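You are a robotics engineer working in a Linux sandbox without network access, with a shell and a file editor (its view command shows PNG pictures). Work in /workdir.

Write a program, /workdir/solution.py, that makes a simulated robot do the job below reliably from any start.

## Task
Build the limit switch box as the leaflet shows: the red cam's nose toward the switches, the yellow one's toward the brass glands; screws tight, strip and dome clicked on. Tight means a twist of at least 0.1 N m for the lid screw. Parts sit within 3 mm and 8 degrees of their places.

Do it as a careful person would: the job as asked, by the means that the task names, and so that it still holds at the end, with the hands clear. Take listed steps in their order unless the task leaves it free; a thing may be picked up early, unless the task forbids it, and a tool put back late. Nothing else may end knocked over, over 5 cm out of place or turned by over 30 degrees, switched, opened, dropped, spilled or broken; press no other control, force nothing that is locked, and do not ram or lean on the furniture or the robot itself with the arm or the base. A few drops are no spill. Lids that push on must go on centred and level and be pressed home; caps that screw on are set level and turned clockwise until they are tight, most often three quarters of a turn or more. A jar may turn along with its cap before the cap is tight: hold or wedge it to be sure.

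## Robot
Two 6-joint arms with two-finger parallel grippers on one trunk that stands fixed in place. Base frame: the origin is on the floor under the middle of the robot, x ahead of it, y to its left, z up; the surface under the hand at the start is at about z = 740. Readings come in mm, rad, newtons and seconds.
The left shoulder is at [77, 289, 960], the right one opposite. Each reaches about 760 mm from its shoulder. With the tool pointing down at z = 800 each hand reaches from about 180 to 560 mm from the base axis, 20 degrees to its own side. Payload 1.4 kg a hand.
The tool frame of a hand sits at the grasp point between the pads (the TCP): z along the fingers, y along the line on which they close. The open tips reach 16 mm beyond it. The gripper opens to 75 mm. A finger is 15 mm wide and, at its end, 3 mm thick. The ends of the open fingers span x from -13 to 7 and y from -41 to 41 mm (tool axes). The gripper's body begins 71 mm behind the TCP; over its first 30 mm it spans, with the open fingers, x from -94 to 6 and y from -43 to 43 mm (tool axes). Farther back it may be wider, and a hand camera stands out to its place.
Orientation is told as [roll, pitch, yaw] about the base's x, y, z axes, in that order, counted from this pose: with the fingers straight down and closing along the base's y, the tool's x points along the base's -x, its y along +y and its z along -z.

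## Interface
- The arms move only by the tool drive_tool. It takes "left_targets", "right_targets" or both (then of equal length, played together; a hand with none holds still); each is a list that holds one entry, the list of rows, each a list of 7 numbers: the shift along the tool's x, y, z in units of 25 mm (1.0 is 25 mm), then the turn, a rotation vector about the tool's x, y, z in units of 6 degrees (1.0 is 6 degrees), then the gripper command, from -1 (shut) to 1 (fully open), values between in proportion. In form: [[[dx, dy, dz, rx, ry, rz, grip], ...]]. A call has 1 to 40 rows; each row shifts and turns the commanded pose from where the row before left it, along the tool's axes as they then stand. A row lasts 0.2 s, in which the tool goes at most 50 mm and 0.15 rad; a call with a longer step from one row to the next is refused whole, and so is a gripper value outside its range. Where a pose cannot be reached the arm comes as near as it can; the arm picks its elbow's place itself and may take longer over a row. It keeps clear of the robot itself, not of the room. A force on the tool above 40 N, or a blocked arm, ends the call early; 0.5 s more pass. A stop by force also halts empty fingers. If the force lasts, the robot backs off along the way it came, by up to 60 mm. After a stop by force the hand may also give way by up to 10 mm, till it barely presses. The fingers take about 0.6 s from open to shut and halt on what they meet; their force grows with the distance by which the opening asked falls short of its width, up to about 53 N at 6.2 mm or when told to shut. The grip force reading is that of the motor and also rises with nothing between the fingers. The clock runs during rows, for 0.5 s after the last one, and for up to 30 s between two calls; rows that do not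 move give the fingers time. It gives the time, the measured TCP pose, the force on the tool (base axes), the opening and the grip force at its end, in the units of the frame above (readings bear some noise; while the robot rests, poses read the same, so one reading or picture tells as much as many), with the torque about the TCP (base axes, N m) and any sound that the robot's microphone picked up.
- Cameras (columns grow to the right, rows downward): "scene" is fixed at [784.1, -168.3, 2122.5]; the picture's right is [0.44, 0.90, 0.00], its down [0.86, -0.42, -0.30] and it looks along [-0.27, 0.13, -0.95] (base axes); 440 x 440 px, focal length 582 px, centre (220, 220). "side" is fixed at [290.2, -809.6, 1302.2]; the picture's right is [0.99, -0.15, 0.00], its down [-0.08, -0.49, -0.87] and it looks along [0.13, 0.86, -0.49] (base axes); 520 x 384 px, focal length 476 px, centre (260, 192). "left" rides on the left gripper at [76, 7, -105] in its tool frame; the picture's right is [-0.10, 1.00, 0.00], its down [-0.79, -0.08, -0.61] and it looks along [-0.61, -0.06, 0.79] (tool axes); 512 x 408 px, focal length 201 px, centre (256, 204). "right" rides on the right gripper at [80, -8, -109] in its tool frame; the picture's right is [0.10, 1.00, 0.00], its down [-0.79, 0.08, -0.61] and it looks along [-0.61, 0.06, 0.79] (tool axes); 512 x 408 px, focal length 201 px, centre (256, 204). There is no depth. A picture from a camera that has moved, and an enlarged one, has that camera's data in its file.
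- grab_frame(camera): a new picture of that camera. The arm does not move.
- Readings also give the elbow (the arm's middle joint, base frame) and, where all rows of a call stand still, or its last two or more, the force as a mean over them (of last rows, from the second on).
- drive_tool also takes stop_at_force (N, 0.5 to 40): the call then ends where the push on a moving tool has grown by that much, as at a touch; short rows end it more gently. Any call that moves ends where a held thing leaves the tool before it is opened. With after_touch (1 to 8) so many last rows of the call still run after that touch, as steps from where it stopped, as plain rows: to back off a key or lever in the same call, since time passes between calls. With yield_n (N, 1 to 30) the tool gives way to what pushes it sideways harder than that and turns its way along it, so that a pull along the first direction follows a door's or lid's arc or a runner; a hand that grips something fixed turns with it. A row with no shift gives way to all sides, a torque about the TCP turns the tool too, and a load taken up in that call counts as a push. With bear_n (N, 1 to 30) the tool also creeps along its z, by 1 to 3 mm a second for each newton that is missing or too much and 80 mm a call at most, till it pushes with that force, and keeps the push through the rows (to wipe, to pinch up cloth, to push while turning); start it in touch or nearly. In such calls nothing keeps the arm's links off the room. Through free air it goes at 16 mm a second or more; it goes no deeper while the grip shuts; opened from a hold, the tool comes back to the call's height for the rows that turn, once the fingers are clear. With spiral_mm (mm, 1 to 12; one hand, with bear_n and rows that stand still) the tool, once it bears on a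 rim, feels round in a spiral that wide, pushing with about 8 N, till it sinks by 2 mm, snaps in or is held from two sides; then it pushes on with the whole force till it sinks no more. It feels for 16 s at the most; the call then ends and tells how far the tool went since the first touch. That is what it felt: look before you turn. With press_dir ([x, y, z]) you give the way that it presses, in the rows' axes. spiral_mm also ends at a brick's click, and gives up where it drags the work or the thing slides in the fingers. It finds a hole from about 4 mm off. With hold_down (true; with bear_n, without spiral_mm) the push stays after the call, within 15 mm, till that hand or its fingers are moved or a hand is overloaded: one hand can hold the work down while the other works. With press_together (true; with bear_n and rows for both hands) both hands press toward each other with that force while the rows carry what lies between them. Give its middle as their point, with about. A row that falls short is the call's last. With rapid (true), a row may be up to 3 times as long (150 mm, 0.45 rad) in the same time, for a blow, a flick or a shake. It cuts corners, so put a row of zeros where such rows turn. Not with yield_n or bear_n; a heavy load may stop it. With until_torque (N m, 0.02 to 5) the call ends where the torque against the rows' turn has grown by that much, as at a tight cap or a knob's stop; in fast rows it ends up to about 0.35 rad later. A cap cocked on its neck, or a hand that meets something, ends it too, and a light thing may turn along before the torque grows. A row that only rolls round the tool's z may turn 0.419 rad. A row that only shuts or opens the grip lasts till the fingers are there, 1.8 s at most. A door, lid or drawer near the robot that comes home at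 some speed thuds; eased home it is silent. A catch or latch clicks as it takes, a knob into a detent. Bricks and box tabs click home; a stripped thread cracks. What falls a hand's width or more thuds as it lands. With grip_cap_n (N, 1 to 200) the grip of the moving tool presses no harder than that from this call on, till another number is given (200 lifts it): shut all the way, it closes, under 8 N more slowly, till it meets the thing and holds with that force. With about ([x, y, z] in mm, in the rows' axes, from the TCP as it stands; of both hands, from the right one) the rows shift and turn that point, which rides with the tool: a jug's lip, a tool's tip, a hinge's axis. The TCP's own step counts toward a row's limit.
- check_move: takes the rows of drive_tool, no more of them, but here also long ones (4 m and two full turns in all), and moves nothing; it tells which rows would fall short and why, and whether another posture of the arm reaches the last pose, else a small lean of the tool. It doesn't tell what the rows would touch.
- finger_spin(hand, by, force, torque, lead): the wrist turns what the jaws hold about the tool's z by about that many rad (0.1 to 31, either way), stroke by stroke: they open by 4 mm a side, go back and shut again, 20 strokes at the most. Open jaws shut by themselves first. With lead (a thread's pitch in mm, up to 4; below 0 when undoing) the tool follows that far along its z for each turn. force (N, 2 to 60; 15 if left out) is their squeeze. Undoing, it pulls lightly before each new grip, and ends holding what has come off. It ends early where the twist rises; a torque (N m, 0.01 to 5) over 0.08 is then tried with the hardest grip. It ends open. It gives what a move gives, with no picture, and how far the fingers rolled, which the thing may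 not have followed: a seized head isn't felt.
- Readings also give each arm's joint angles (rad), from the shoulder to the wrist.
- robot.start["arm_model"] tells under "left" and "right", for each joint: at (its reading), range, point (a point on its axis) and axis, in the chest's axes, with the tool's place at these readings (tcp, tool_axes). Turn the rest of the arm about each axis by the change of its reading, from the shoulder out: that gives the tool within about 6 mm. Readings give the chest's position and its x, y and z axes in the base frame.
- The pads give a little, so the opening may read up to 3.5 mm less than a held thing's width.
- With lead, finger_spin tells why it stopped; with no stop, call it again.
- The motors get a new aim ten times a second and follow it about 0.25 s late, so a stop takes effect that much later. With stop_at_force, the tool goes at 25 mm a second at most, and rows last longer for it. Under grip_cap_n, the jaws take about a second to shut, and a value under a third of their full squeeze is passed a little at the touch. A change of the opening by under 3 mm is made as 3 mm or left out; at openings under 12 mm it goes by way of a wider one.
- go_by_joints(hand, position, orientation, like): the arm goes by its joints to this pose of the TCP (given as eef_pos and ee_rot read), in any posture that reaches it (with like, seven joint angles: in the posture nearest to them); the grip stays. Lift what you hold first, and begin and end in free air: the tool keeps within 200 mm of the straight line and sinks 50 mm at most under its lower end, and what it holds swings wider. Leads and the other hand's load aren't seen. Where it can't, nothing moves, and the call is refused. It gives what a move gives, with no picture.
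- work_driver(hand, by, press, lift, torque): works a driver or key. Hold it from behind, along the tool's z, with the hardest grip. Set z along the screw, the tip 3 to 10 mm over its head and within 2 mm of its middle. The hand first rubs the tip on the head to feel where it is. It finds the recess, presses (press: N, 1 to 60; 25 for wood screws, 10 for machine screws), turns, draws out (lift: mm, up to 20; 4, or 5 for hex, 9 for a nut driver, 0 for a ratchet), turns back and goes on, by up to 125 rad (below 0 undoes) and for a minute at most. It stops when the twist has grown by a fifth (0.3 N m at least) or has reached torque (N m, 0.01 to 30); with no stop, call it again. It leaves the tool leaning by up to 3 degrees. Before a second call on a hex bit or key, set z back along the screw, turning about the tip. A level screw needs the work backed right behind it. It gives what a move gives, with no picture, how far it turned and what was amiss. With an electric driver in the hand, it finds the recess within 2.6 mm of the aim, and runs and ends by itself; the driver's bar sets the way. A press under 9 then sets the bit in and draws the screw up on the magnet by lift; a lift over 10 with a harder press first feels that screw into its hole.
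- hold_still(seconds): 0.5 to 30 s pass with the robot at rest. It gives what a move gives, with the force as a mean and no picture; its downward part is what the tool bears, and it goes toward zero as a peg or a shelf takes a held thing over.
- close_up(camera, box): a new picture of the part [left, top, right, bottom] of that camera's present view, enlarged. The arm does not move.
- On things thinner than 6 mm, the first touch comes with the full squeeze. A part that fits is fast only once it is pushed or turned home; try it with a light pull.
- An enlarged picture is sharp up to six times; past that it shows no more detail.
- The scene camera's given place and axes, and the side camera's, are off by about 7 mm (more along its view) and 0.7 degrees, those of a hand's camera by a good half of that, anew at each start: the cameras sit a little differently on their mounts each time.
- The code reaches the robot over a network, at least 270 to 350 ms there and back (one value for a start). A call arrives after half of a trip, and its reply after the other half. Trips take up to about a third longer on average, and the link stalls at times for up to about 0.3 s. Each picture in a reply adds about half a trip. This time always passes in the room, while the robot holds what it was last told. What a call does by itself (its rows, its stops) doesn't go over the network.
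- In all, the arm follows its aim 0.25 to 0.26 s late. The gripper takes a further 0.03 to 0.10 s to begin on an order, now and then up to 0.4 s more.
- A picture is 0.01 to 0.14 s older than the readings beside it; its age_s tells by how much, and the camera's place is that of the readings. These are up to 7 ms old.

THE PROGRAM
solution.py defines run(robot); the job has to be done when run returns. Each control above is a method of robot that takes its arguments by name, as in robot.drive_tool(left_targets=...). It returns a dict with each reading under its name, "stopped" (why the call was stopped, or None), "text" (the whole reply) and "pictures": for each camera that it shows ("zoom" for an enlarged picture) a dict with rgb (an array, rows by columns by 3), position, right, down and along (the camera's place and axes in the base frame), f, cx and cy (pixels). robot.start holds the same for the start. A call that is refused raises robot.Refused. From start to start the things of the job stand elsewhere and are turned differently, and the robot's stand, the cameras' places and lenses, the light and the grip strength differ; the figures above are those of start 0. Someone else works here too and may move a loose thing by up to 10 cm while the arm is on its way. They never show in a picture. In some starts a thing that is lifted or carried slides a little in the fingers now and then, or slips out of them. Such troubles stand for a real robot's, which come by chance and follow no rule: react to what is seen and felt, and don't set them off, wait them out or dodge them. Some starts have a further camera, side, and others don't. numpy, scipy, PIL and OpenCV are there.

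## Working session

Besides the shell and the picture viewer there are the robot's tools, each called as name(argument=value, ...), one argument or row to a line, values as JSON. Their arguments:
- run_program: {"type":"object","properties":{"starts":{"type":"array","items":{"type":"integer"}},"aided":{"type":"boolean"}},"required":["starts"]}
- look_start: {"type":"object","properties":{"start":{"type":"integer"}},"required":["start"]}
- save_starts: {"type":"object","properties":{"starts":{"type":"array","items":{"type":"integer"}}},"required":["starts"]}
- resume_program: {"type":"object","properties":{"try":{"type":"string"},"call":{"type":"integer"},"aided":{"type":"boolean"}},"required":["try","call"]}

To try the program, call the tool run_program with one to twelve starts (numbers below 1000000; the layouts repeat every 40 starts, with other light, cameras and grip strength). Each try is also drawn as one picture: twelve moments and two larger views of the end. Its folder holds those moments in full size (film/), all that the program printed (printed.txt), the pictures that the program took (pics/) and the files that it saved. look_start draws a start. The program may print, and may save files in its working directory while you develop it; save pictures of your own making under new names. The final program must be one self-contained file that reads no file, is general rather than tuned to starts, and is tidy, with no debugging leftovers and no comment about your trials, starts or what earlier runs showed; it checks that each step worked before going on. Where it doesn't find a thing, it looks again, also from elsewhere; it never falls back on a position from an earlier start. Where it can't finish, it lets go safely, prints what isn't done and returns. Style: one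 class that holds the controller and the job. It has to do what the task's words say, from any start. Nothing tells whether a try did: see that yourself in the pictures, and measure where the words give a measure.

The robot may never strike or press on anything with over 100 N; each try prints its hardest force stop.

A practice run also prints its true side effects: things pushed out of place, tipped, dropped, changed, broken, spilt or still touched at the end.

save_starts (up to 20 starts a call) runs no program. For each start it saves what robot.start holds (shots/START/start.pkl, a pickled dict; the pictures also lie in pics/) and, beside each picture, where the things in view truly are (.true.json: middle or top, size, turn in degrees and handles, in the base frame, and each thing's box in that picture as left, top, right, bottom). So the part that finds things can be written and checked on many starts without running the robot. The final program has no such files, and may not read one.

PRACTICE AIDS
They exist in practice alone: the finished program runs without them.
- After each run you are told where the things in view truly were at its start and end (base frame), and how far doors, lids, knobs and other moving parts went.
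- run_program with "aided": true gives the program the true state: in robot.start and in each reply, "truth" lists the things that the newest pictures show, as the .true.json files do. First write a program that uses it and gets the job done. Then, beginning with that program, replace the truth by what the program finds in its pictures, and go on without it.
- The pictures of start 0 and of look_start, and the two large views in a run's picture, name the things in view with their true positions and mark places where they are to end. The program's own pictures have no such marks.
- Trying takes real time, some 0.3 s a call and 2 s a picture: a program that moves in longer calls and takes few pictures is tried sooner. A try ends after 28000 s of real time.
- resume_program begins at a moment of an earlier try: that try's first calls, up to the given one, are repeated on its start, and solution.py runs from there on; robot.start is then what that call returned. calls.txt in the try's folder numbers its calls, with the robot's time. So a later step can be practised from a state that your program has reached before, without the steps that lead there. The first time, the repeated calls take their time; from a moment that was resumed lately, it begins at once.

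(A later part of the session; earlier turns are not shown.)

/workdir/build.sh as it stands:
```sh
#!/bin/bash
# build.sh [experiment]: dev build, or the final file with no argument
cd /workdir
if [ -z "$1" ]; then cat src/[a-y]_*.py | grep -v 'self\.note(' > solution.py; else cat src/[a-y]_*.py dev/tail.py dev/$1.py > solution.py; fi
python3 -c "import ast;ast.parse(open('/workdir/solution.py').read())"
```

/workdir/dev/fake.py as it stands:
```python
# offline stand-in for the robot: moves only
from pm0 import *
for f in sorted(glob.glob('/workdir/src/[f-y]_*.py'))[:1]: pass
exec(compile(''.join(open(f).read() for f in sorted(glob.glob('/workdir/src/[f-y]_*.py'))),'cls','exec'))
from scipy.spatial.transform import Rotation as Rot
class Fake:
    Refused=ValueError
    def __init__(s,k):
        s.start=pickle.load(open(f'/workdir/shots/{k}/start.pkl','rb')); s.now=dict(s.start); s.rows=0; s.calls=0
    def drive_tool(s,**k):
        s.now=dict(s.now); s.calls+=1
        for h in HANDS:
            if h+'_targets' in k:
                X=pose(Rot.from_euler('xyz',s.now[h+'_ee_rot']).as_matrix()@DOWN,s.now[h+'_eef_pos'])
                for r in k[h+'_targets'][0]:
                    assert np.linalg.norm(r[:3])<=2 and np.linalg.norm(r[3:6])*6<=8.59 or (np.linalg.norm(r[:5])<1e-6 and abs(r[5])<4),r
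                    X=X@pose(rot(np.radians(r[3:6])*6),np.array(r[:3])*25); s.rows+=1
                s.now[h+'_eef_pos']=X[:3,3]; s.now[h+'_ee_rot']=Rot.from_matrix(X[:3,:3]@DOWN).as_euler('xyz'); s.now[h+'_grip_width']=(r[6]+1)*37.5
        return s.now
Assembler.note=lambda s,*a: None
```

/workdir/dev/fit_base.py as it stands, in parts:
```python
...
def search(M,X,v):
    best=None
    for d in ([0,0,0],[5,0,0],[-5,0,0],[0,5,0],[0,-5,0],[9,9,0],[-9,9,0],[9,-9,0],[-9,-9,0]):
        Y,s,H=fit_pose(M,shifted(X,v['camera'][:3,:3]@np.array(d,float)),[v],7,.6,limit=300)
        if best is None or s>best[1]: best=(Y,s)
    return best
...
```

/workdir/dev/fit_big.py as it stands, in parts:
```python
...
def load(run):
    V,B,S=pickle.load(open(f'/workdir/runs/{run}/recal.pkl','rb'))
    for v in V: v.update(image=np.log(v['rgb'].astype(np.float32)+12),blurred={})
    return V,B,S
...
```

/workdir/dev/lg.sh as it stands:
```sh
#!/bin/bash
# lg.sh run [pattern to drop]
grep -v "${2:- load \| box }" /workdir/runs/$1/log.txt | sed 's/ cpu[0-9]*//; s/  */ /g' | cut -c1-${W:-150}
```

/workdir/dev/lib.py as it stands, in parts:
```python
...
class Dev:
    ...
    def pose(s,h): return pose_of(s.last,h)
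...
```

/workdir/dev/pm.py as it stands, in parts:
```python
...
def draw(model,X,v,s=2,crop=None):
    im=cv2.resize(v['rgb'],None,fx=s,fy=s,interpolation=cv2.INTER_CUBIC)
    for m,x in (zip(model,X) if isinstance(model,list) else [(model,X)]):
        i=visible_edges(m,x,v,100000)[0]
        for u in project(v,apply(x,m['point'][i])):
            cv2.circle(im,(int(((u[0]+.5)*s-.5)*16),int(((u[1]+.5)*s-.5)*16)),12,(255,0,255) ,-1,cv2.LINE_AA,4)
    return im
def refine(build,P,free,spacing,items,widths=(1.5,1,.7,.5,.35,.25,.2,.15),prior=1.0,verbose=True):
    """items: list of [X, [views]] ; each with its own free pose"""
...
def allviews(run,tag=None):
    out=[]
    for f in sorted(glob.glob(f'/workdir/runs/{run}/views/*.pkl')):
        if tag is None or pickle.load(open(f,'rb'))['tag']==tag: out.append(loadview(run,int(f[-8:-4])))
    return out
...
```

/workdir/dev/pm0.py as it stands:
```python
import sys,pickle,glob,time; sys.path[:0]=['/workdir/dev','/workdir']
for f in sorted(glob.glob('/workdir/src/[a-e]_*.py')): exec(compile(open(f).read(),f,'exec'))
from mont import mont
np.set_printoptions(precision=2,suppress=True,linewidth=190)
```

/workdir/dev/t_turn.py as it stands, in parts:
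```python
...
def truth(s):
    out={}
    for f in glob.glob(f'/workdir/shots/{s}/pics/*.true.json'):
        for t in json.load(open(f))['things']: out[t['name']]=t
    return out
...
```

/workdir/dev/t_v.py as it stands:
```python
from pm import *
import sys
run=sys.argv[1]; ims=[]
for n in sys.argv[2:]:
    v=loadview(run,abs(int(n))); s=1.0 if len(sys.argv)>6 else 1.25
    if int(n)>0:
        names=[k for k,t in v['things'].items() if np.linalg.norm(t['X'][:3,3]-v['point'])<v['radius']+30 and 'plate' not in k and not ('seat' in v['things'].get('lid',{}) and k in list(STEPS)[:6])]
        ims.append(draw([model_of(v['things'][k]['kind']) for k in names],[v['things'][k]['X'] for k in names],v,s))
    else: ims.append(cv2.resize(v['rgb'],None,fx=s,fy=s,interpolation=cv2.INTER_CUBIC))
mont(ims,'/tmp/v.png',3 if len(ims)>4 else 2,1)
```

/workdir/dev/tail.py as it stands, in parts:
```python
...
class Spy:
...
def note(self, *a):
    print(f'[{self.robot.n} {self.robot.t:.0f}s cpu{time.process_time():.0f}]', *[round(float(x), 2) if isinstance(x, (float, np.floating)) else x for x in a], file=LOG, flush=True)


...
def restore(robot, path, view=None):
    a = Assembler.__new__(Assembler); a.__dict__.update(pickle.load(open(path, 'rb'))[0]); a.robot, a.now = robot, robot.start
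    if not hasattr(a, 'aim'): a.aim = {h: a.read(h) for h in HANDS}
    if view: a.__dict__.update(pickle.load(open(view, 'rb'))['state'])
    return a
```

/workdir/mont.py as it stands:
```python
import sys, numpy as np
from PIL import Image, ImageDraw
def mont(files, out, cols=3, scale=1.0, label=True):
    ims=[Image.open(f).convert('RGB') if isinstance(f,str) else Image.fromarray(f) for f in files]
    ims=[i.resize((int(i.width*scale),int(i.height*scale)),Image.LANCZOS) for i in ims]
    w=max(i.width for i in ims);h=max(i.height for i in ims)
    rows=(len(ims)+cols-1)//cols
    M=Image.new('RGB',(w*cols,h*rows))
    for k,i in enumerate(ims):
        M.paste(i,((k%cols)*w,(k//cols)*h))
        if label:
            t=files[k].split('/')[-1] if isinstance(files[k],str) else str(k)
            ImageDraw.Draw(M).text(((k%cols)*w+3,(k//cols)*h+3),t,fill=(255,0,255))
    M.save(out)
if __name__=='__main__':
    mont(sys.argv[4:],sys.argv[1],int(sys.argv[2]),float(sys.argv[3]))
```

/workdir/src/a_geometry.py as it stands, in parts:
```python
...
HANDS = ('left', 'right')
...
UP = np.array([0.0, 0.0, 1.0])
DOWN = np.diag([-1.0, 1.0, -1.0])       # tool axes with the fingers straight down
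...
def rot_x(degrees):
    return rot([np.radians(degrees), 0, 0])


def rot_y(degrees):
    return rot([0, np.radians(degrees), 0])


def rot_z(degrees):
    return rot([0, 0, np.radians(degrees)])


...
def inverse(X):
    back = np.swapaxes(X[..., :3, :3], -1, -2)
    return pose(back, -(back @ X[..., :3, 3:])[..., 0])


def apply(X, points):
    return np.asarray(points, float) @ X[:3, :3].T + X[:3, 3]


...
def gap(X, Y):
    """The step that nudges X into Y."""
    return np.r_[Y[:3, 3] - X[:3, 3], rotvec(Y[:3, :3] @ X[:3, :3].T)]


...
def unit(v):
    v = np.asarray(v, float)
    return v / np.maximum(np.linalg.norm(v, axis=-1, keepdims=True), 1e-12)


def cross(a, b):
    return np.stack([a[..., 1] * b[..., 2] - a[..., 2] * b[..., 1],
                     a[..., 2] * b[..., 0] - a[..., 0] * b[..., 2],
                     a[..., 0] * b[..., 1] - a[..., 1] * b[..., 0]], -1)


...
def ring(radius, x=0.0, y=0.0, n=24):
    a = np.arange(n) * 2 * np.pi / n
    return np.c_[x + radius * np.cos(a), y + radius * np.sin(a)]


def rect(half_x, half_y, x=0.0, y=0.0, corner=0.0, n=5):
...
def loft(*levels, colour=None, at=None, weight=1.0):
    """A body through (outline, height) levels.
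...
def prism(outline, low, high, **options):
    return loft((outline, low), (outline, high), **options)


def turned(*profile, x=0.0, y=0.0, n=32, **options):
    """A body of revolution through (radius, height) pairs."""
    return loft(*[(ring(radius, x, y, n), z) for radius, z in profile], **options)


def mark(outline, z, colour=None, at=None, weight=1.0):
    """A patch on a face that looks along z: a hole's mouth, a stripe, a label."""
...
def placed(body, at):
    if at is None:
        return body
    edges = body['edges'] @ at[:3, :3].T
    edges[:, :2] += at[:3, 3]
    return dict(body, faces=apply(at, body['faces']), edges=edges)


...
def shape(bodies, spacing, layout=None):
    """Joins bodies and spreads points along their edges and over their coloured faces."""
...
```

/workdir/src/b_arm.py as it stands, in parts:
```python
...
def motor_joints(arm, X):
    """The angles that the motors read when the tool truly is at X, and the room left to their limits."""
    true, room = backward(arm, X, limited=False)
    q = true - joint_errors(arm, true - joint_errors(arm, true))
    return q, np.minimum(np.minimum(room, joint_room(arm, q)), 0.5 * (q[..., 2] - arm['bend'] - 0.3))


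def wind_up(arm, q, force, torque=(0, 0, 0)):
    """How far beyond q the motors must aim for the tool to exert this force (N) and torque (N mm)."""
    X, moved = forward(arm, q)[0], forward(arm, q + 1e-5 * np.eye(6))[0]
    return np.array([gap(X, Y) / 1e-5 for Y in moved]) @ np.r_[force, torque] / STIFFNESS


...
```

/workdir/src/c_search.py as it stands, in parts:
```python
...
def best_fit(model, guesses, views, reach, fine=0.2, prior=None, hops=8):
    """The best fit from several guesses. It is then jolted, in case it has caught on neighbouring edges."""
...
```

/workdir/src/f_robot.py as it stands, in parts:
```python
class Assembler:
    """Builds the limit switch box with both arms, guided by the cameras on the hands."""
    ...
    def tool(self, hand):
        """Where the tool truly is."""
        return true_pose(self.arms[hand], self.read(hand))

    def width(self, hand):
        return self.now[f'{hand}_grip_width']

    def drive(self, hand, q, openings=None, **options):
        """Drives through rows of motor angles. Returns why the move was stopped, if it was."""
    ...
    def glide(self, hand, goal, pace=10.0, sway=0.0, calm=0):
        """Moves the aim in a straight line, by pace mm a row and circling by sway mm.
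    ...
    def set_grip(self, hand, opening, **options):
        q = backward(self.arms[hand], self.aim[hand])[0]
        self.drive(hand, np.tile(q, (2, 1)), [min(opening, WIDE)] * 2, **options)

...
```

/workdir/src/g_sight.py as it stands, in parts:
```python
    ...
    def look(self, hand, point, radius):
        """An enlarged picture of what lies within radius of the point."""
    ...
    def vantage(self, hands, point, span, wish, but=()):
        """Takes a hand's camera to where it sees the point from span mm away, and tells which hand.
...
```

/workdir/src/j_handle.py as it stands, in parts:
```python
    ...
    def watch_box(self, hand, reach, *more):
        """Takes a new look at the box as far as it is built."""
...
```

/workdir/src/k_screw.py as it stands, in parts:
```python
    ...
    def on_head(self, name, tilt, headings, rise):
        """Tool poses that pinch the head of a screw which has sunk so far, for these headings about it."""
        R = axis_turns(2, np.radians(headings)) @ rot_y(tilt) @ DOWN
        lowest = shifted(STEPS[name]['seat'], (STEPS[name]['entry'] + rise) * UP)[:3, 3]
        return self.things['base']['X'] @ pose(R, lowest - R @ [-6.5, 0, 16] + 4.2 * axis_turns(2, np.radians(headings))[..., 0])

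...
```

View /tmp/v.png

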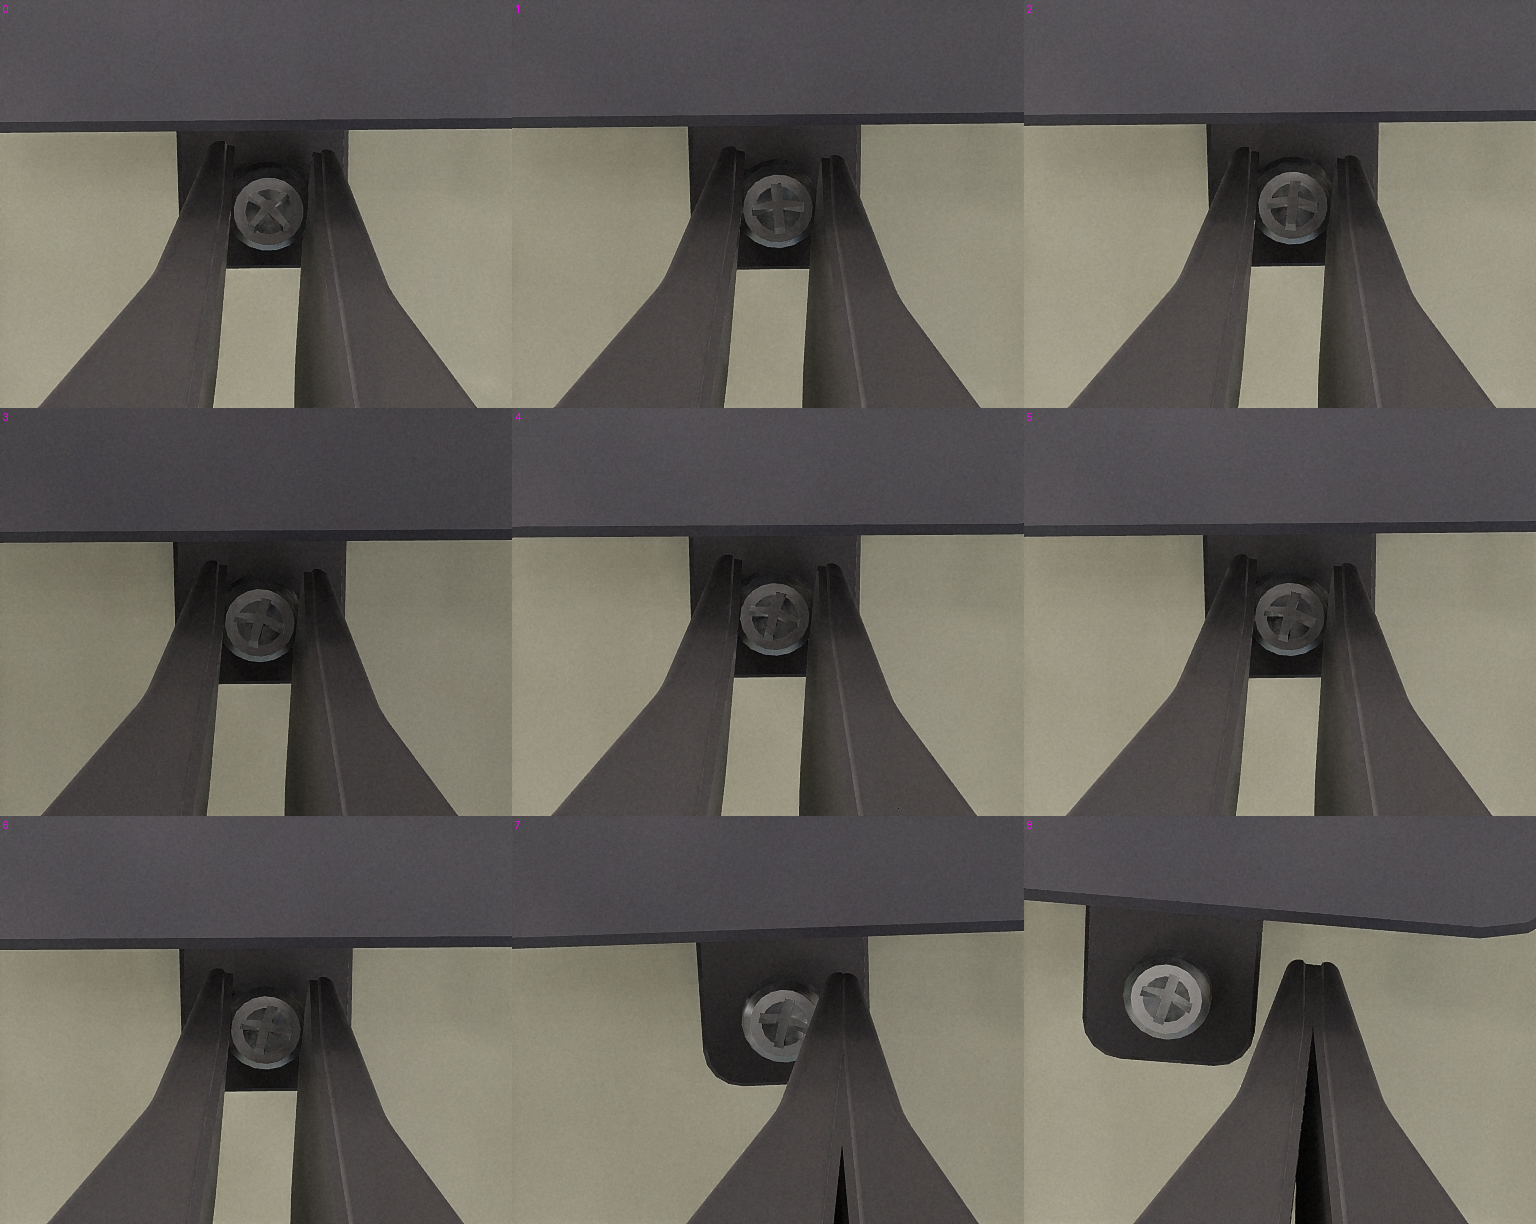

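```bash
cd /workdir; cat > dev/exp6.py <<'E'


def twist(a, hand, name):
    r = a.tool(hand)[:3, 3] - a.things[name]['X'][:3, 3]
    return (np.array(a.now[f'{hand}_wrist_torque']) + cross(r / 1000, np.array(a.now[f'{hand}_ft_force'])))[2]


def run(robot):
    robot = Spy(robot); a = restore(robot, '/workdir/runs/020_start17/state_first_screw.pkl', '/workdir/runs/024_start17/views/0054.pkl'); hand = 'right'; name = 'first screw'
    try:
        a.set_grip(hand, 17)
        for tilt, cap, down in ((20, 200, 1), (7, 200, 1), (7, 200, 3), (0, 200, 3), (0, 22, 3), (7, 200, 6)):
            a.glide(hand, a.on_head(name, tilt, 30, 8), 5, calm=7); a.watch_box(hand, 3)
            a.glide(hand, a.on_head(name, tilt, 30, 0), 2, calm=7)
            def Q(H):
                q = motor_joints(a.arms[hand], a.on_head(name, tilt, np.array(H), 0))[0]
                return np.array([x + wind_up(a.arms[hand], x, -down * UP) for x in q])
            a.drive(hand, Q([30, 30])); a.set_grip(hand, 0, grip_cap_n=cap); out = [twist(a, hand, name)]; lag = []; W = [a.width(hand)]
            for h in (27, 24, 21, 16, 11, 6):
                a.drive(hand, Q([h + 1.5, h])); out.append(twist(a, hand, name)); W.append(a.width(hand))
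                off = gap(a.on_head(name, tilt, h, 0), a.tool(hand)) * [1, 1, 1, 57, 57, 57]; lag.append(off[5])
            a.look(hand, apply(a.things[name]['X'], 12 * UP), 20)
            a.note('TWIST', tilt, cap, down, np.array(out), np.array(lag), np.array(W), off[:3], a.now['right_grip_force'], a.now['right_ft_force'])
            a.set_grip(hand, 17)
        a.glide(hand, a.on_head(name, 7, 20, 60))
        p = apply(a.things[name]['X'], 10 * UP)
        for side in (1, -1):
            h = a.vantage(['right'], p, 190, lambda along, q: 3 * np.linalg.norm(along - unit([side, 0.3, -0.3]), axis=1), list(a.things))
            a.watch_box(h, 8); a.look(h, apply(a.things[name]['X'], 10 * UP), 20); a.note('side')
    except Exception:
        a.note(traceback.format_exc()); print('FAILED')
E
./build.sh exp6
```

```text
(no output)
```

resume_program(
  try="024_start17",
  call=572,
)

```text
start 17: the program ran to its end; ended at 1441 s after 86 calls; force stops 0; side effects: none; picture: runs/025_start17/film.png
truly, at the start (base frame, mm): switch box base middle [361.0, -59.0, 796.0], turned -90.0 degrees; micro switch middle [361.0, 192.0, 756.0], turned -90.0 degrees; micro switch middle [382.0, 122.0, 753.0], turned -77.0 degrees; switch spacer middle [268.0, 19.0, 743.0], turned -84.0 degrees; red cam middle [240.0, 257.0, 748.0], turned 65.0 degrees; yellow cam middle [490.0, 276.0, 750.0], turned 104.0 degrees; switch box lid middle [466.0, -313.0, 777.0], turned -22.0 degrees; beacon drum middle [524.0, -143.0, 752.0], turned -148.0 degrees; terminal strip middle [412.0, -192.0, 748.0], turned -120.0 degrees; lid screw middle [438.0, -12.0, 744.0], turned 139.0 degrees; lid screw middle [479.0, -201.0, 744.0], turned 94.0 degrees;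 clear dome middle [246.0, -365.0, 755.0], turned 134.0 degrees; electric cross screwdriver middle [535.0, 163.0, 899.0], turned -91.0 degrees; way bar (green end pushed in: it drives in; red: o middle [531.0, 163.0, 848.0], slid to 5.0 (shut -5.0, open 5.0); electric cross screwdriver shaft middle [536.0, 163.0, 795.0], turned to 0.0 degrees (shut 0.0, open 360.0); leaflet middle [727.0, -102.0, 873.0], turned -102.0 degrees
truly, at the end (base frame, mm): switch box base middle [364.0, -54.0, 796.0], turned -88.0 degrees; switch box lid middle [366.0, -54.0, 817.0], turned -88.0 degrees; beacon drum middle [524.0, -143.0, 752.0], turned -148.0 degrees; lid screw middle [438.0, -12.0, 744.0], turned 139.0 degrees; lid screw middle [368.0, -132.0, 788.0], turned -105.0 degrees; clear dome middle [246.0, -365.0, 755.0], turned 134.0 degrees; electric cross screwdriver middle [535.0, 163.0, 899.0], turned -91.0 degrees; way bar (green end pushed in: it drives in; red: o middle [531.0, 163.0, 848.0], slid to 5.0 (shut -5.0, open 5.0); electric cross screwdriver shaft middle [536.0, 163.0, 795.0], turned to 0.0 degrees (shut 0.0, open 360.0); leaflet middle [727.0, -102.0, 873.0], turned -102.0 degrees
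truly, parts that move: way bar (green end pushed in: it drives in; red: o slides from -5 (shut) to 5 (open) mm: 5 at the start, 5 to 5 on the way, 5 at the end; electric cross screwdriver shaft turns from 0 (shut) to 360 (open) degrees: 0 at the start, 0 to 0 on the way, 0 at the end
```

```bash
cd /workdir; W=250 dev/lg.sh 025_start17 'lower \|grip_cap.*None $'
```

```text
[3 1296s] box 0.61 [-0.71 -0.43 0.15 0.1 -0.02 0.05] [0.33 0.28 0.16]
[13 1310s] TWIST 20 200 1 [-0.03 0.02 0.02 -0.01 0.02 -0.01 -0.01] [0.36 0.14 0.29 0.24 0.04 0.08] [0. 0. 0. 0. 0. 0. 0.] [5.51 3.08 5.55] 36.3 [1.3, -0.8, 3.1]
[16 1319s] box 0.58 [ 0.33 0.08 0.08 0.07 0.23 -0.05] [0.31 0.27 0.17]
[26 1333s] TWIST 7 200 1 [-0.01 0.11 0.09 -0.04 -0.05 0.04 0.09] [1.24 0.91 0.86 0.62 0.76 1.35] [9.4 9.2 9.2 9. 9. 9. 9. ] [1.16 1.42 3.03] 52.6 [0.6, -1.1, 1.2]
[29 1341s] box 0.6 [ 0.72 -0.1 -0.39 -0.2 0.1 0.18] [0.34 0.3 0.18]
[39 1355s] TWIST 7 200 3 [ 0.04 0.1 0.04 -0.02 0.01 -0.01 0.13] [1.29 0.86 0.72 0.59 0.42 1.14] [9.4 9.2 9.2 9.2 9.2 9. 9. ] [ 1.28 -0.24 2.3 ] 52.7 [0.0, -0.1, 2.1]
[42 1363s] box 0.57 [ 0.2 0.01 0.11 -0.1 0.05 0.29] [0.27 0.33 0.17]
[52 1378s] TWIST 0 200 3 [0.01 0.1 0.13 0.08 0.06 0.09 0.07] [1.41 1.31 1.44 1.11 1.18 1. ] [9.4 9.4 9.4 9.4 9.4 9.4 9.2] [ 1.18 -0.05 2.01] 52.3 [0.6, -1.2, 1.4]
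[55 1386s] box 0.62 [ 0.69 0.38 -0.05 0.04 0.04 0.26] [0.27 0.31 0.17]
[65 1400s] TWIST 0 22 3 [-0.01 0.01 0.01 0.02 -0.02 0.05 0.01] [0.72 0.4 0.47 0.59 0.27 0.38] [0. 0. 0. 0. 0. 0. 0.] [3.96 0.44 5.87] 22.3 [0.2, 0.1, 2.6]
[68 1408s] box 0.6 [-0.64 0.4 -0.08 -0.02 -0.21 -0.15] [0.35 0.33 0.18]
[78 1423s] TWIST 7 200 6 [-0.02 0.05 -0.02 0.03 0.06 0.04 0.03] [0.44 0.48 0.43 0.35 0.26 0.37] [0. 0. 0. 0. 0. 0. 0.] [ 2.91 -2.03 5.26] 39.9 [0.1, -1.5, 9.5]
[82 1432s] box 0.61 [ 4.21 -1.45 -2.73 -0.14 -0.71 -0.29] [0.66 0.31 0.2 ]
[83 1432s] side
[85 1440s] box 0.62 [-6.09 4. 4.47 0.52 0.59 0.13] [0.16 0.25 0.21]
[86 1440s] side
```

```bash
cd /workdir/dev; export OMP_NUM_THREADS=1; python3 t_v.py 025_start17 -83 -86 86 -13 -52 -65
```

```text
(no output)
```

View /tmp/v.png

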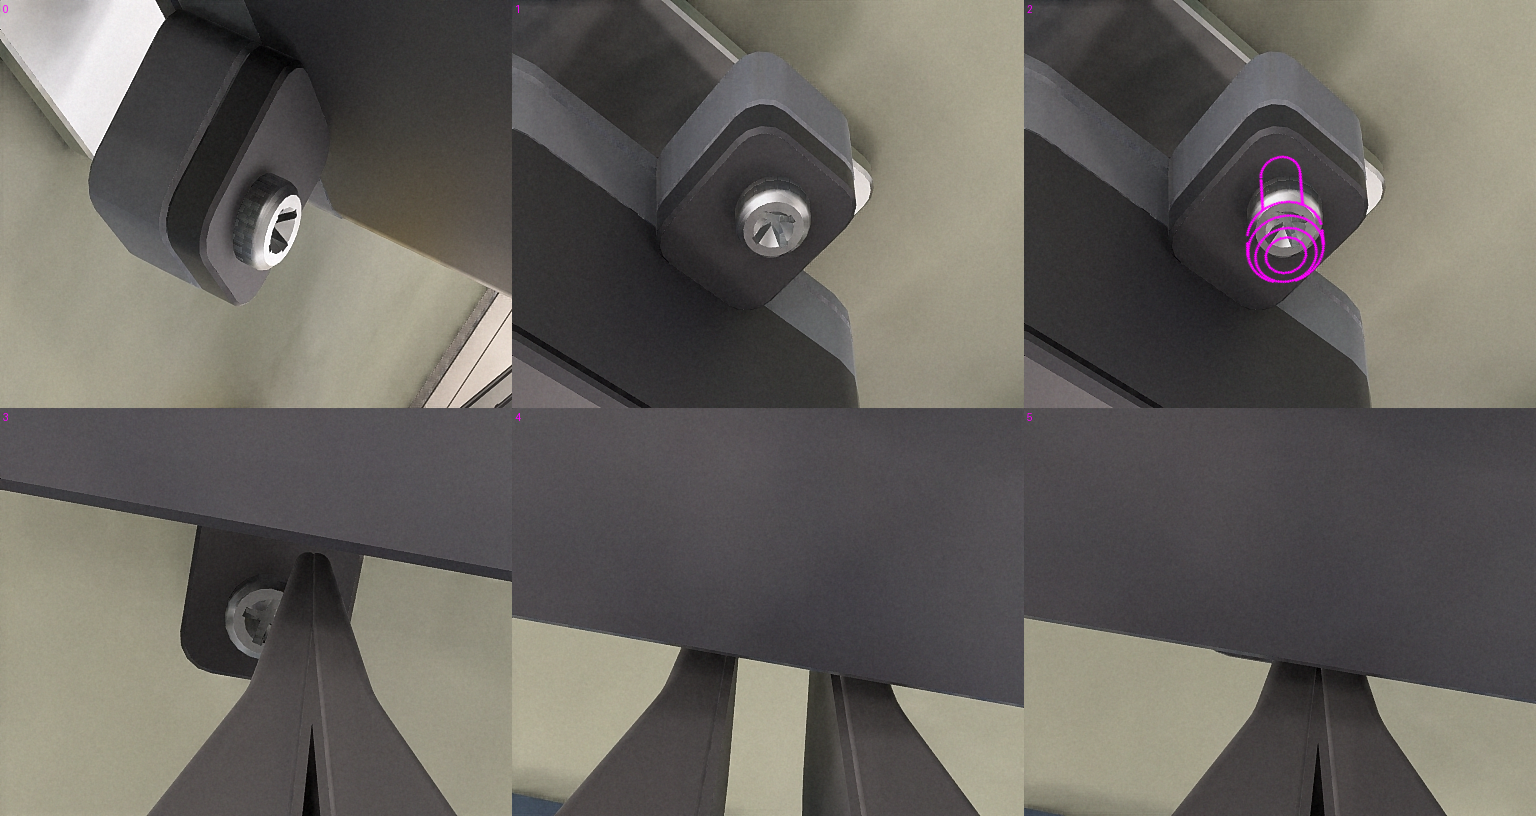

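```bash
cd /workdir/dev; export OMP_NUM_THREADS=1
python3 - <<'E'
from t_turn import *
for s in range(40):
    T=truth(s); B=T['switch box base']; D=T.get('electric cross screwdriver'); L=T.get('leaflet'); bar=[t for n,t in T.items() if n.startswith('way')]
    print(s,'base',np.round(B['centre'][:2]),round(B['yaw']),'drv',D and (np.round(D['centre']),round(D['yaw'])),'leaf',L and np.round(L['centre'][:2]), bar and (np.round(np.array(bar[0]['centre'])-D['centre'])))
T=truth(17)
for n,t in T.items():
    if 'driver' in n or 'way' in n: print(t)
import pickle
for r in ('007_start10','007_start30','008_start29'):
    S=pickle.load(open(f'/workdir/runs/{r}/shots.pkl','rb')); S=S[0] if isinstance(S,tuple) else S
    import collections; print(r,collections.Counter(p.get('tag') for p in S))
E
```

```text
0 base [465.  75.] -60 drv (array([556., 261., 899.]), -87) leaf [746.  78.] [ -5.   0. -51.]
1 base [440.  34.] 177 drv (array([525., 348., 899.]), -87) leaf [726. 114.] [ -5.   0. -51.]
2 base [431.  76.] -80 drv (array([482., 359., 899.]), -83) leaf [696. 135.] [ -5.   0. -51.]
3 base [312. -62.] 15 drv (array([508., 229., 899.]), -90) leaf [679.  75.] [ -4.   0. -51.]
4 base [398. -56.] -97 drv (array([502., 198., 899.]), -93) leaf None [ -4.   0. -51.]
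5 base [ 514. -165.] -50 drv (array([618., 122., 899.]), -97) leaf None [ -4.   0. -51.]
6 base [ 409. -113.] 91 drv (array([515., 205., 899.]), -87) leaf None [ -4.   0. -51.]
7 base [474.  44.] -20 drv (array([620., 220., 899.]), -89) leaf None [ -5.  -1. -51.]
8 base [451. -66.] 175 drv (array([579., 119., 899.]), -95) leaf None [ -5.   0. -51.]
9 base [575. 198.] -177 drv (array([640., 351., 899.]), -85) leaf None [ -5.  -1. -51.]
10 base [ 538. -155.] -86 drv (array([634., 120., 899.]), -94) leaf None [ -5.   0. -51.]
11 base [357. 132.] 4 drv (array([595., 279., 899.]), -96) leaf None [ -5.   1. -51.]
12 base [458. -98.] -147 drv (array([516., 207., 899.]), -92) leaf [698. -90.] [ -5.   0. -51.]
13 base [429. -95.] -142 drv (array([580., 207., 899.]), -97) leaf [ 740. -135.] [ -4.   1. -51.]
14 base [398.  60.] 113 drv (array([482., 274., 899.]), -89) leaf [684.  73.] [ -4.   0. -51.]
15 base [369. 227.] 174 drv (array([560., 390., 899.]), -86) leaf None [ -5.  -1. -51.]
16 base [511. 149.] -161 drv (array([579., 294., 899.]), -86) leaf None [ -5.   0. -51.]
17 base [361. -59.] -90 drv (array([535., 163., 899.]), -91) leaf [ 727. -102.] [ -4.   0. -51.]
18 base [460. -41.] 125 drv (array([581., 267., 899.]), -90) leaf None [ -5.   0. -51.]
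19 base [323.  18.] -36 drv (array([485., 302., 899.]), -87) leaf None [ -4.   0. -51.]
20 base [ 515. -116.] -110 drv (array([575., 175., 899.]), -91) leaf None [ -5.   0. -51.]
21 base [425.  97.] 117 drv (array([580., 307., 899.]), -86) leaf None [ -5.   0. -51.]
22 base [476.  29.] -87 drv (array([484., 210., 899.]), -85) leaf [ 697. -122.] [ -5.   0. -51.]
23 base [337. -14.] 105 drv (array([578., 302., 899.]), -85) leaf None [ -5.   0. -51.]
24 base [455.   4.] 86 drv (array([464., 209., 899.]), -85) leaf [685.  18.] [ -5.   0. -51.]
25 base [312. -33.] -152 drv (array([526., 236., 899.]), -96) leaf [662. -65.] [ -4.   0. -51.]
26 base [ 346. -137.] -5 drv (array([591., 148., 899.]), -91) leaf None [ -4.   1. -51.]
27 base [593.  85.] 161 drv None leaf None []
28 base [506.  91.] -116 drv (array([559., 274., 899.]), -90) leaf None [ -5.   0. -51.]
29 base [465. 111.] -4 drv (array([571., 324., 899.]), -88) leaf None [ -4.   0. -51.]
30 base [413.  30.] -90 drv (array([541., 284., 899.]), -96) leaf [706.  54.] [ -5.   0. -51.]
31 base [598.  10.] 89 drv (array([626., 329., 899.]), -86) leaf None [ -5.  -1. -51.]
32 base [475. -39.] -80 drv (array([554., 256., 899.]), -95) leaf None [ -5.   0. -51.]
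33 base [565. -85.] -29 drv (array([580., 232., 899.]), -83) leaf None [ -5.   0. -51.]
34 base [408.  74.] -12 drv (array([623., 283., 899.]), -87) leaf None [ -4.  -1. -51.]
35 base [472.  47.] -4 drv (array([553., 269., 899.]), -85) leaf None [ -5.   0. -51.]
36 base [449. -89.] -83 drv (array([501., 202., 899.]), -85) leaf None [ -4.   0. -51.]
37 base [285. -44.] -167 drv (array([500., 209., 899.]), -95) leaf [674. -22.] [ -5.   0. -51.]
38 base [ 393. -106.] -74 drv (array([672., 200., 899.]), -94) leaf None []
39 base [577.  19.] 177 drv (array([635., 226., 899.]), -93) leaf None [ -5.   0. -51.]
{'name': 'electric cross screwdriver', 'centre': [535.0, 163.0, 899.0], 'size': [42.0, 42.0, 134.0], 'yaw': -91.0, 'tilt': 0, 'foot_top_z': [832.0, 966.0]}
{'name': 'way bar (green end pushed in: it drives in; red: o', 'centre': [531.0, 163.0, 848.0], 'moves': 'slides', 'axis': [-1.0, 0.02, -0.01], 'now': 5.0, 'shut_open': [-5.0, 5.0]}
{'name': 'electric cross screwdriver shaft', 'centre': [536.0, 163.0, 795.0], 'moves': 'turns', 'axis': [-0.01, 0.0, 1.0], 'pivot': [536.0, 163.0, 746.0], 'now': 0.0, 'shut_open': [0.0, 360.0]}Traceback (most recent call last):
  File "<stdin>", line 10, in <module>
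FileNotFoundError: [Errno 2] No such file or directory: '/workdir/runs/007_start10/shots.pkl'
```

```bash
cd /workdir; cat > dev/exp6.py <<'E'


def run(robot):
    robot = Spy(robot); a = restore(robot, '/workdir/runs/020_start17/state_first_screw.pkl')
    try:
        for way in ((1, 0, -.3), (1, 1, -.4), (0.1, 1, -.3), (1, -1, -.4), (0.1, -1, -.3), (1, 0.3, -1.2)):
            p = apply(a.things['driver']['X'], 115 * UP)
            h = a.vantage(HANDS, p, 250, lambda along, q: 5 * np.linalg.norm(along - unit(way), axis=1), list(a.things))
            if h:
                a.look(h, p, 135); a.look(h, p - 20 * UP, 50); v = a.look(h, p + 70 * UP, 60); a.note('side', h, unit(p - v['camera'][:3, 3]))
    except Exception:
        a.note(traceback.format_exc()); print('FAILED')
E
./build.sh exp6
```

```text
(no output)
```

resume_program(
  try="020_start17",
  call=518,
)

```text
start 17: the program ran to its end; ended at 1129 s after 25 calls; force stops 0; side effects: none; picture: runs/026_start17/film.png
truly, at the start (base frame, mm): switch box base middle [361.0, -59.0, 796.0], turned -90.0 degrees; micro switch middle [361.0, 192.0, 756.0], turned -90.0 degrees; micro switch middle [382.0, 122.0, 753.0], turned -77.0 degrees; switch spacer middle [268.0, 19.0, 743.0], turned -84.0 degrees; red cam middle [240.0, 257.0, 748.0], turned 65.0 degrees; yellow cam middle [490.0, 276.0, 750.0], turned 104.0 degrees; switch box lid middle [466.0, -313.0, 777.0], turned -22.0 degrees; beacon drum middle [524.0, -143.0, 752.0], turned -148.0 degrees; terminal strip middle [412.0, -192.0, 748.0], turned -120.0 degrees; lid screw middle [438.0, -12.0, 744.0], turned 139.0 degrees; lid screw middle [479.0, -201.0, 744.0], turned 94.0 degrees; clear dome middle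 [246.0, -365.0, 755.0], turned 134.0 degrees; electric cross screwdriver middle [535.0, 163.0, 899.0], turned -91.0 degrees; way bar (green end pushed in: it drives in; red: o middle [531.0, 163.0, 848.0], slid to 5.0 (shut -5.0, open 5.0); electric cross screwdriver shaft middle [536.0, 163.0, 795.0], turned to 0.0 degrees (shut 0.0, open 360.0); leaflet middle [727.0, -102.0, 873.0], turned -102.0 degrees
truly, at the end (base frame, mm): switch box base middle [361.0, -59.0, 796.0], turned -90.0 degrees; switch box lid middle [364.0, -59.0, 816.0], turned -90.0 degrees; beacon drum middle [524.0, -143.0, 752.0], turned -148.0 degrees; lid screw middle [438.0, -12.0, 744.0], turned 139.0 degrees; clear dome middle [246.0, -365.0, 755.0], turned 134.0 degrees; electric cross screwdriver middle [535.0, 163.0, 899.0], turned -91.0 degrees; leaflet middle [727.0, -102.0, 873.0], turned -102.0 degrees
truly, parts that move: way bar (green end pushed in: it drives in; red: o slides from -5 (shut) to 5 (open) mm: 5 at the start, 5 to 5 on the way, 5 at the end; electric cross screwdriver shaft turns from 0 (shut) to 360 (open) degrees: 0 at the start, 0 to 0 on the way, 0 at the end
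```

```bash
cd /workdir; W=250 dev/lg.sh 026_start17; cd dev; python3 t_v.py 026_start17 $(ls ../runs/026_start17/views | sed 's/^0*/-/; s/.pkl//' | awk 'NR%3!=0')
```

```text
[4 1091s] side right [ 0.97 0.02 -0.25]
[8 1095s] side right [ 0.69 0.67 -0.27]
[12 1103s] side right [ 0.07 0.96 -0.26]
[17 1116s] side left [ 0.72 -0.61 -0.33]
[21 1121s] side left [ 0.33 -0.91 -0.24]
[25 1128s] side left [ 0.66 0.19 -0.73]
```

View /tmp/v.png

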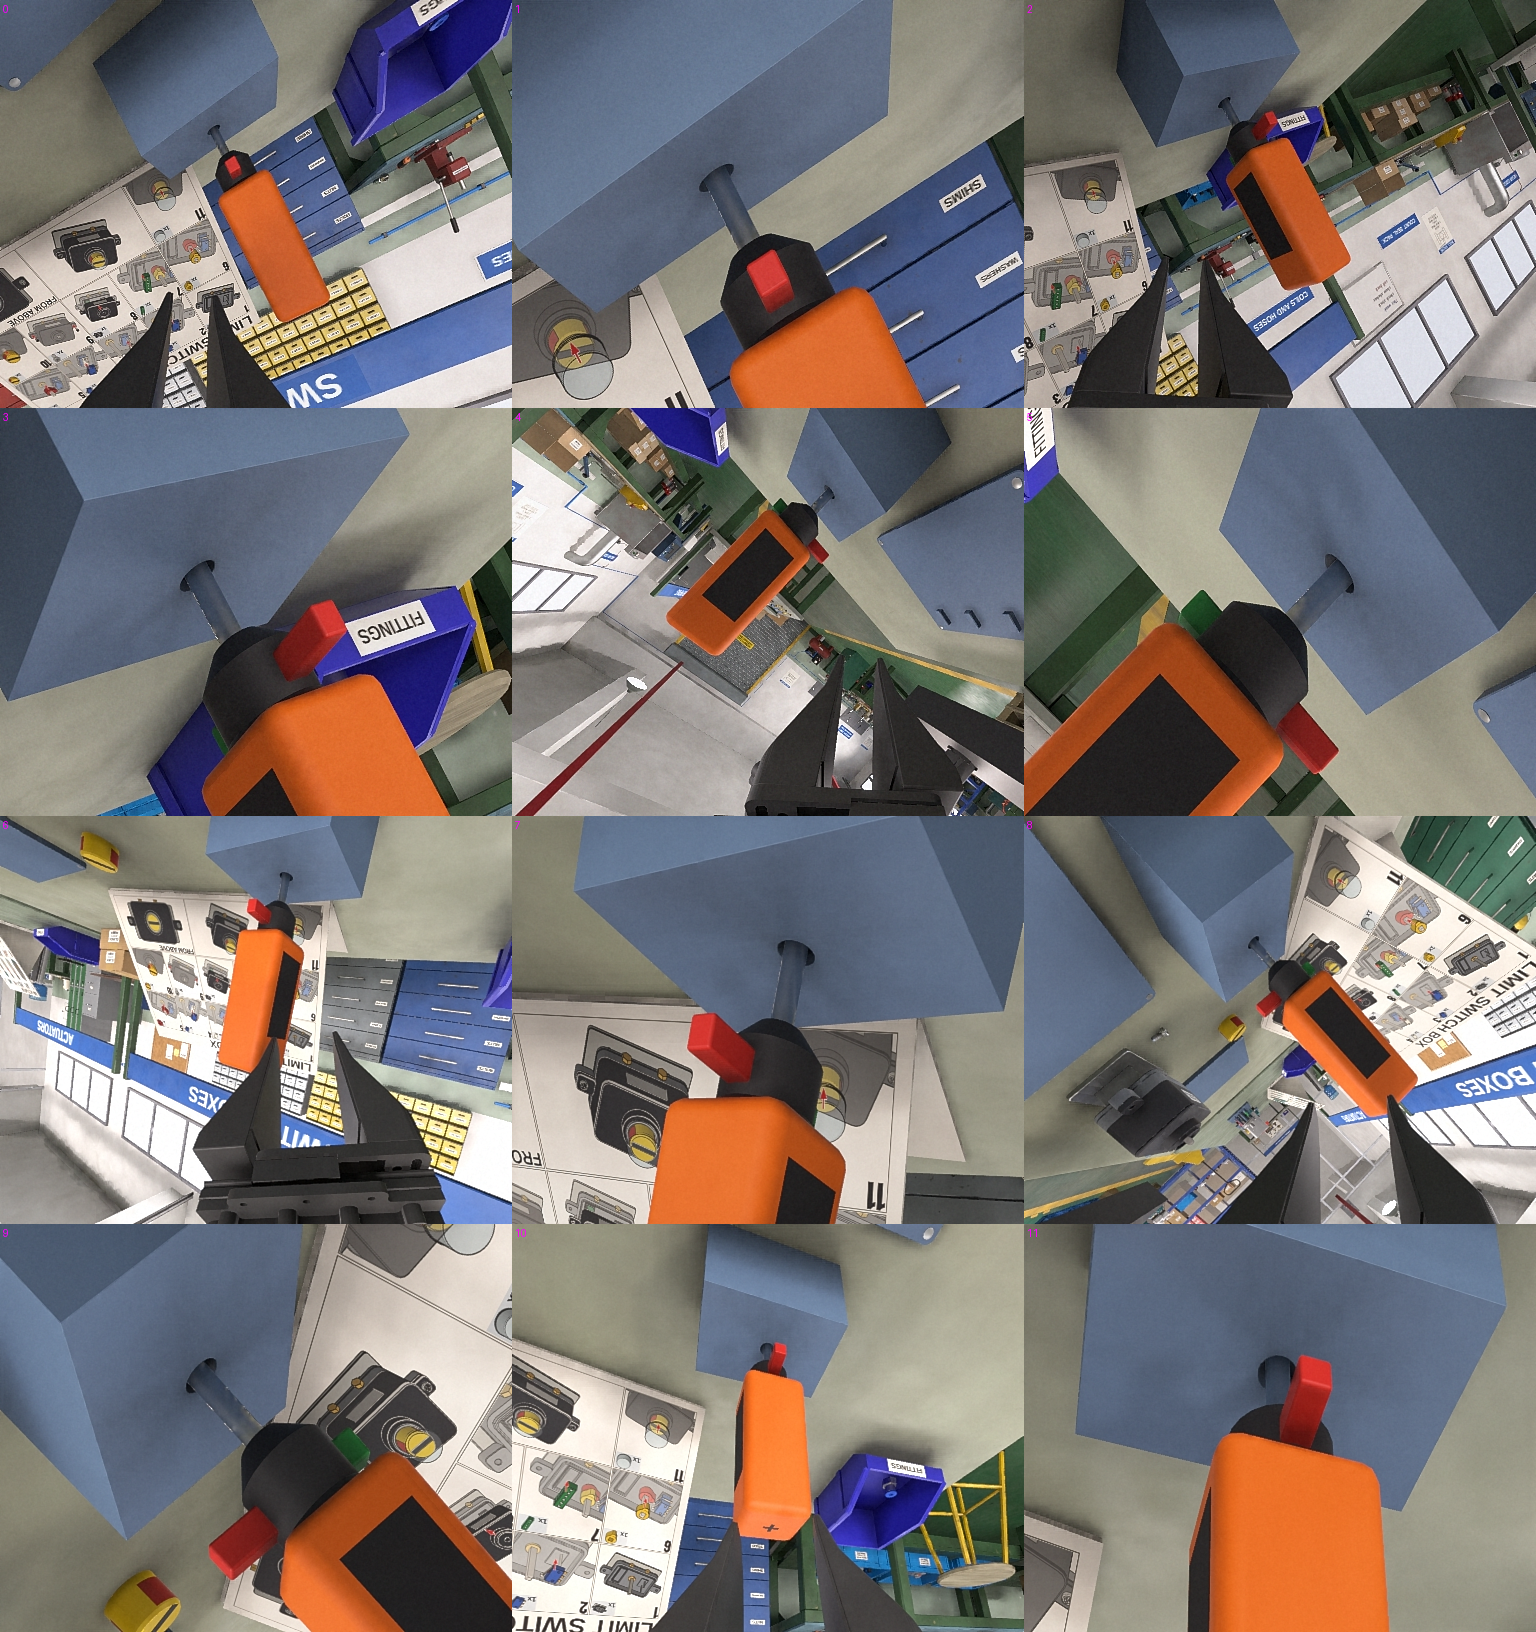

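```bash
cd /workdir/dev; export OMP_NUM_THREADS=1 OPENBLAS_NUM_THREADS=1; cat > fit_driver.py <<'E'
from pm import *
def build(P):
    w,c,e=P['w'],P['c'],P['e']
    return [loft((rect(w-e,w-e,corner=c-e*.5),P['z0']),(rect(w,w,corner=c),P['z0']+P['g']),(rect(w,w,corner=c),220-P['g']),(rect(w-e,w-e,corner=c-e*.5),220),colour='orange'),
      turned((P['s'],64),(P['s'],86),(P['n0'],86),(P['n1'],P['nz']),(P['n1'],P['z0'])),
      prism(rect(P['bl'],P['bw'],P['bx']),P['b0'],P['b1']),
      *[mark(rect(P['pw'],P['ph'],0,P['pz']),w+.2,'black',at=pose(rot_z(t)@rot_x(90))) for t in(0,180)]]
def stand(P): return [prism(rect(P['a'],P['b']),0,P['h']),mark(ring(P['r'],P['x'],P['y']),P['h'],weight=5.)]
R='026_start17'; V=allviews(R); items=[]; si=[]
P=dict(w=21,c=6,e=3,g=3,z0=114,s=3.3,n0=7,n1=14,nz=94,bl=30,bw=4,bx=5,b0=97,b1=107,pw=12,ph=30,pz=160)
S=dict(a=35,b=53,h=69.5,r=4.6,x=0,y=0)
M=shape(build(P),1.5); MS=shape(stand(S),2)
for k in range(0,len(V),3):
    X=V[k]['things']['driver']['X']; X=X@pose(rot_z(180*(X[0,0]>0)))
    both=shape([placed(b,pose(at=6*UP)) for b in build(P)]+stand(S),2)
    X,sc,_=best_fit(both,[X]+search(both,[X],V[k],25,2),[V[k]],8,.5); print(sc)
    items.append([X@pose(at=6*UP),V[k:k+3]]); si.append([X,[dict(v,blockers=np.vstack([v['blockers'],apply(items[-1][0],M['faces'])])) for v in V[k:k+2]]])
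P=refine(build,P,[k for k in P if k!='w'],.7,items,widths=(2,1.5,1,.7,.5,.35,.25,.2))
S=refine(stand,S,['a','b','r','x','y'],1,si,widths=(2,1.5,1,.7,.5,.35,.25))
for a,b in zip(items,si): print(gap(np.eye(4),inverse(b[0])@a[0])*[1,1,1,57,57,57])
M=shape(build(P),1.2)
mont([draw([M,shape(stand(S),1.5)],[items[k][0],si[k][0]],items[k][1][j],1.5) for k,j in((1,0),(2,1),(3,2),(4,1))],'/tmp/v.png',2,1)
E
python3 fit_driver.py; cat > t_drv.py <<'E'
from t_turn import *
for s in range(40):
    T=truth(s); D=T.get('electric cross screwdriver')
    if not D: continue
    a=Assembler(Fake(s)); X=pose(rot_z(D['yaw']+90),[*D['centre'][:2],746]); out=''
    for L in (140,170,205):
        ok=[t for t in range(0,100,5) if min(motor_joints(a.arms['left'],X@pose(rot_y(-t)@DOWN,[0,0,L+up])@pose(at=-back*UP))[1] for up,back in((0,8),(80,8),(0,70)))>0.08]
        out+=f'  L{L}: {ok[0] if ok else None}-{ok[-1] if ok else None}'
    print(s,D['centre'][:2],out)
E
python3 t_drv.py | sort -k2 | awk 'NR%3==0'
```

```text
0.7322665396652134
0.6260081222790024
0.6515667180952851
0.5831307024159638
0.5858756846418434
0.6810658235339984
{'w': 21.0, 'c': 5.85, 'e': 2.64, 'g': 0.84, 'z0': 113.05, 's': 3.33, 'n0': 7.14, 'n1': 14.54, 'nz': 93.89, 'bl': 25.79, 'bw': 4.05, 'bx': 5.04, 'b0': 98.31, 'b1': 106.59, 'pw': 12.97, 'ph': 32.1, 'pz': 158.43}
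{'a': 34.66, 'b': 52.26, 'h': 69.5, 'r': 5.41, 'x': 0.05, 'y': -0.03}
[-4.35 -0.25  4.69 -0.08  1.23  0.3 ]
[-1.62 -2.18  4.55 -0.08  0.25  0.08]
[-0.26 -4.43  4.42 -0.66  0.54  0.31]
[-2.03  1.68  4.47  0.02  0.39  0.1 ]
[-1.49  3.9   4.26  0.2   0.49  0.07]
[-2.83 -1.04  2.23 -0.13  0.53 -0.08]
2 [482.0, 359.0]   L140: 10-80  L170: 15-85  L205: 20-85
37 [500.0, 209.0]   L140: 10-80  L170: 15-85  L205: 20-90
3 [508.0, 229.0]   L140: 15-80  L170: 20-85  L205: 25-90
1 [525.0, 348.0]   L140: 15-80  L170: 20-85  L205: 25-90
30 [541.0, 284.0]   L140: 20-80  L170: 25-85  L205: 30-90
0 [556.0, 261.0]   L140: 25-80  L170: 25-85  L205: 30-90
29 [571.0, 324.0]   L140: 25-85  L170: 30-85  L205: 35-90
8 [579.0, 119.0]   L140: 35-85  L170: 40-90  L205: 40-90
33 [580.0, 232.0]   L140: 30-85  L170: 35-85  L205: 35-90
26 [591.0, 148.0]   L140: 35-85  L170: 40-90  L205: 45-90
7 [620.0, 220.0]   L140: 35-85  L170: 40-90  L205: 45-95
10 [634.0, 120.0]   L140: 45-90  L170: 50-90  L205: 50-95
38 [672.0, 200.0]   L140: 50-90  L170: 50-95  L205: 55-95
```

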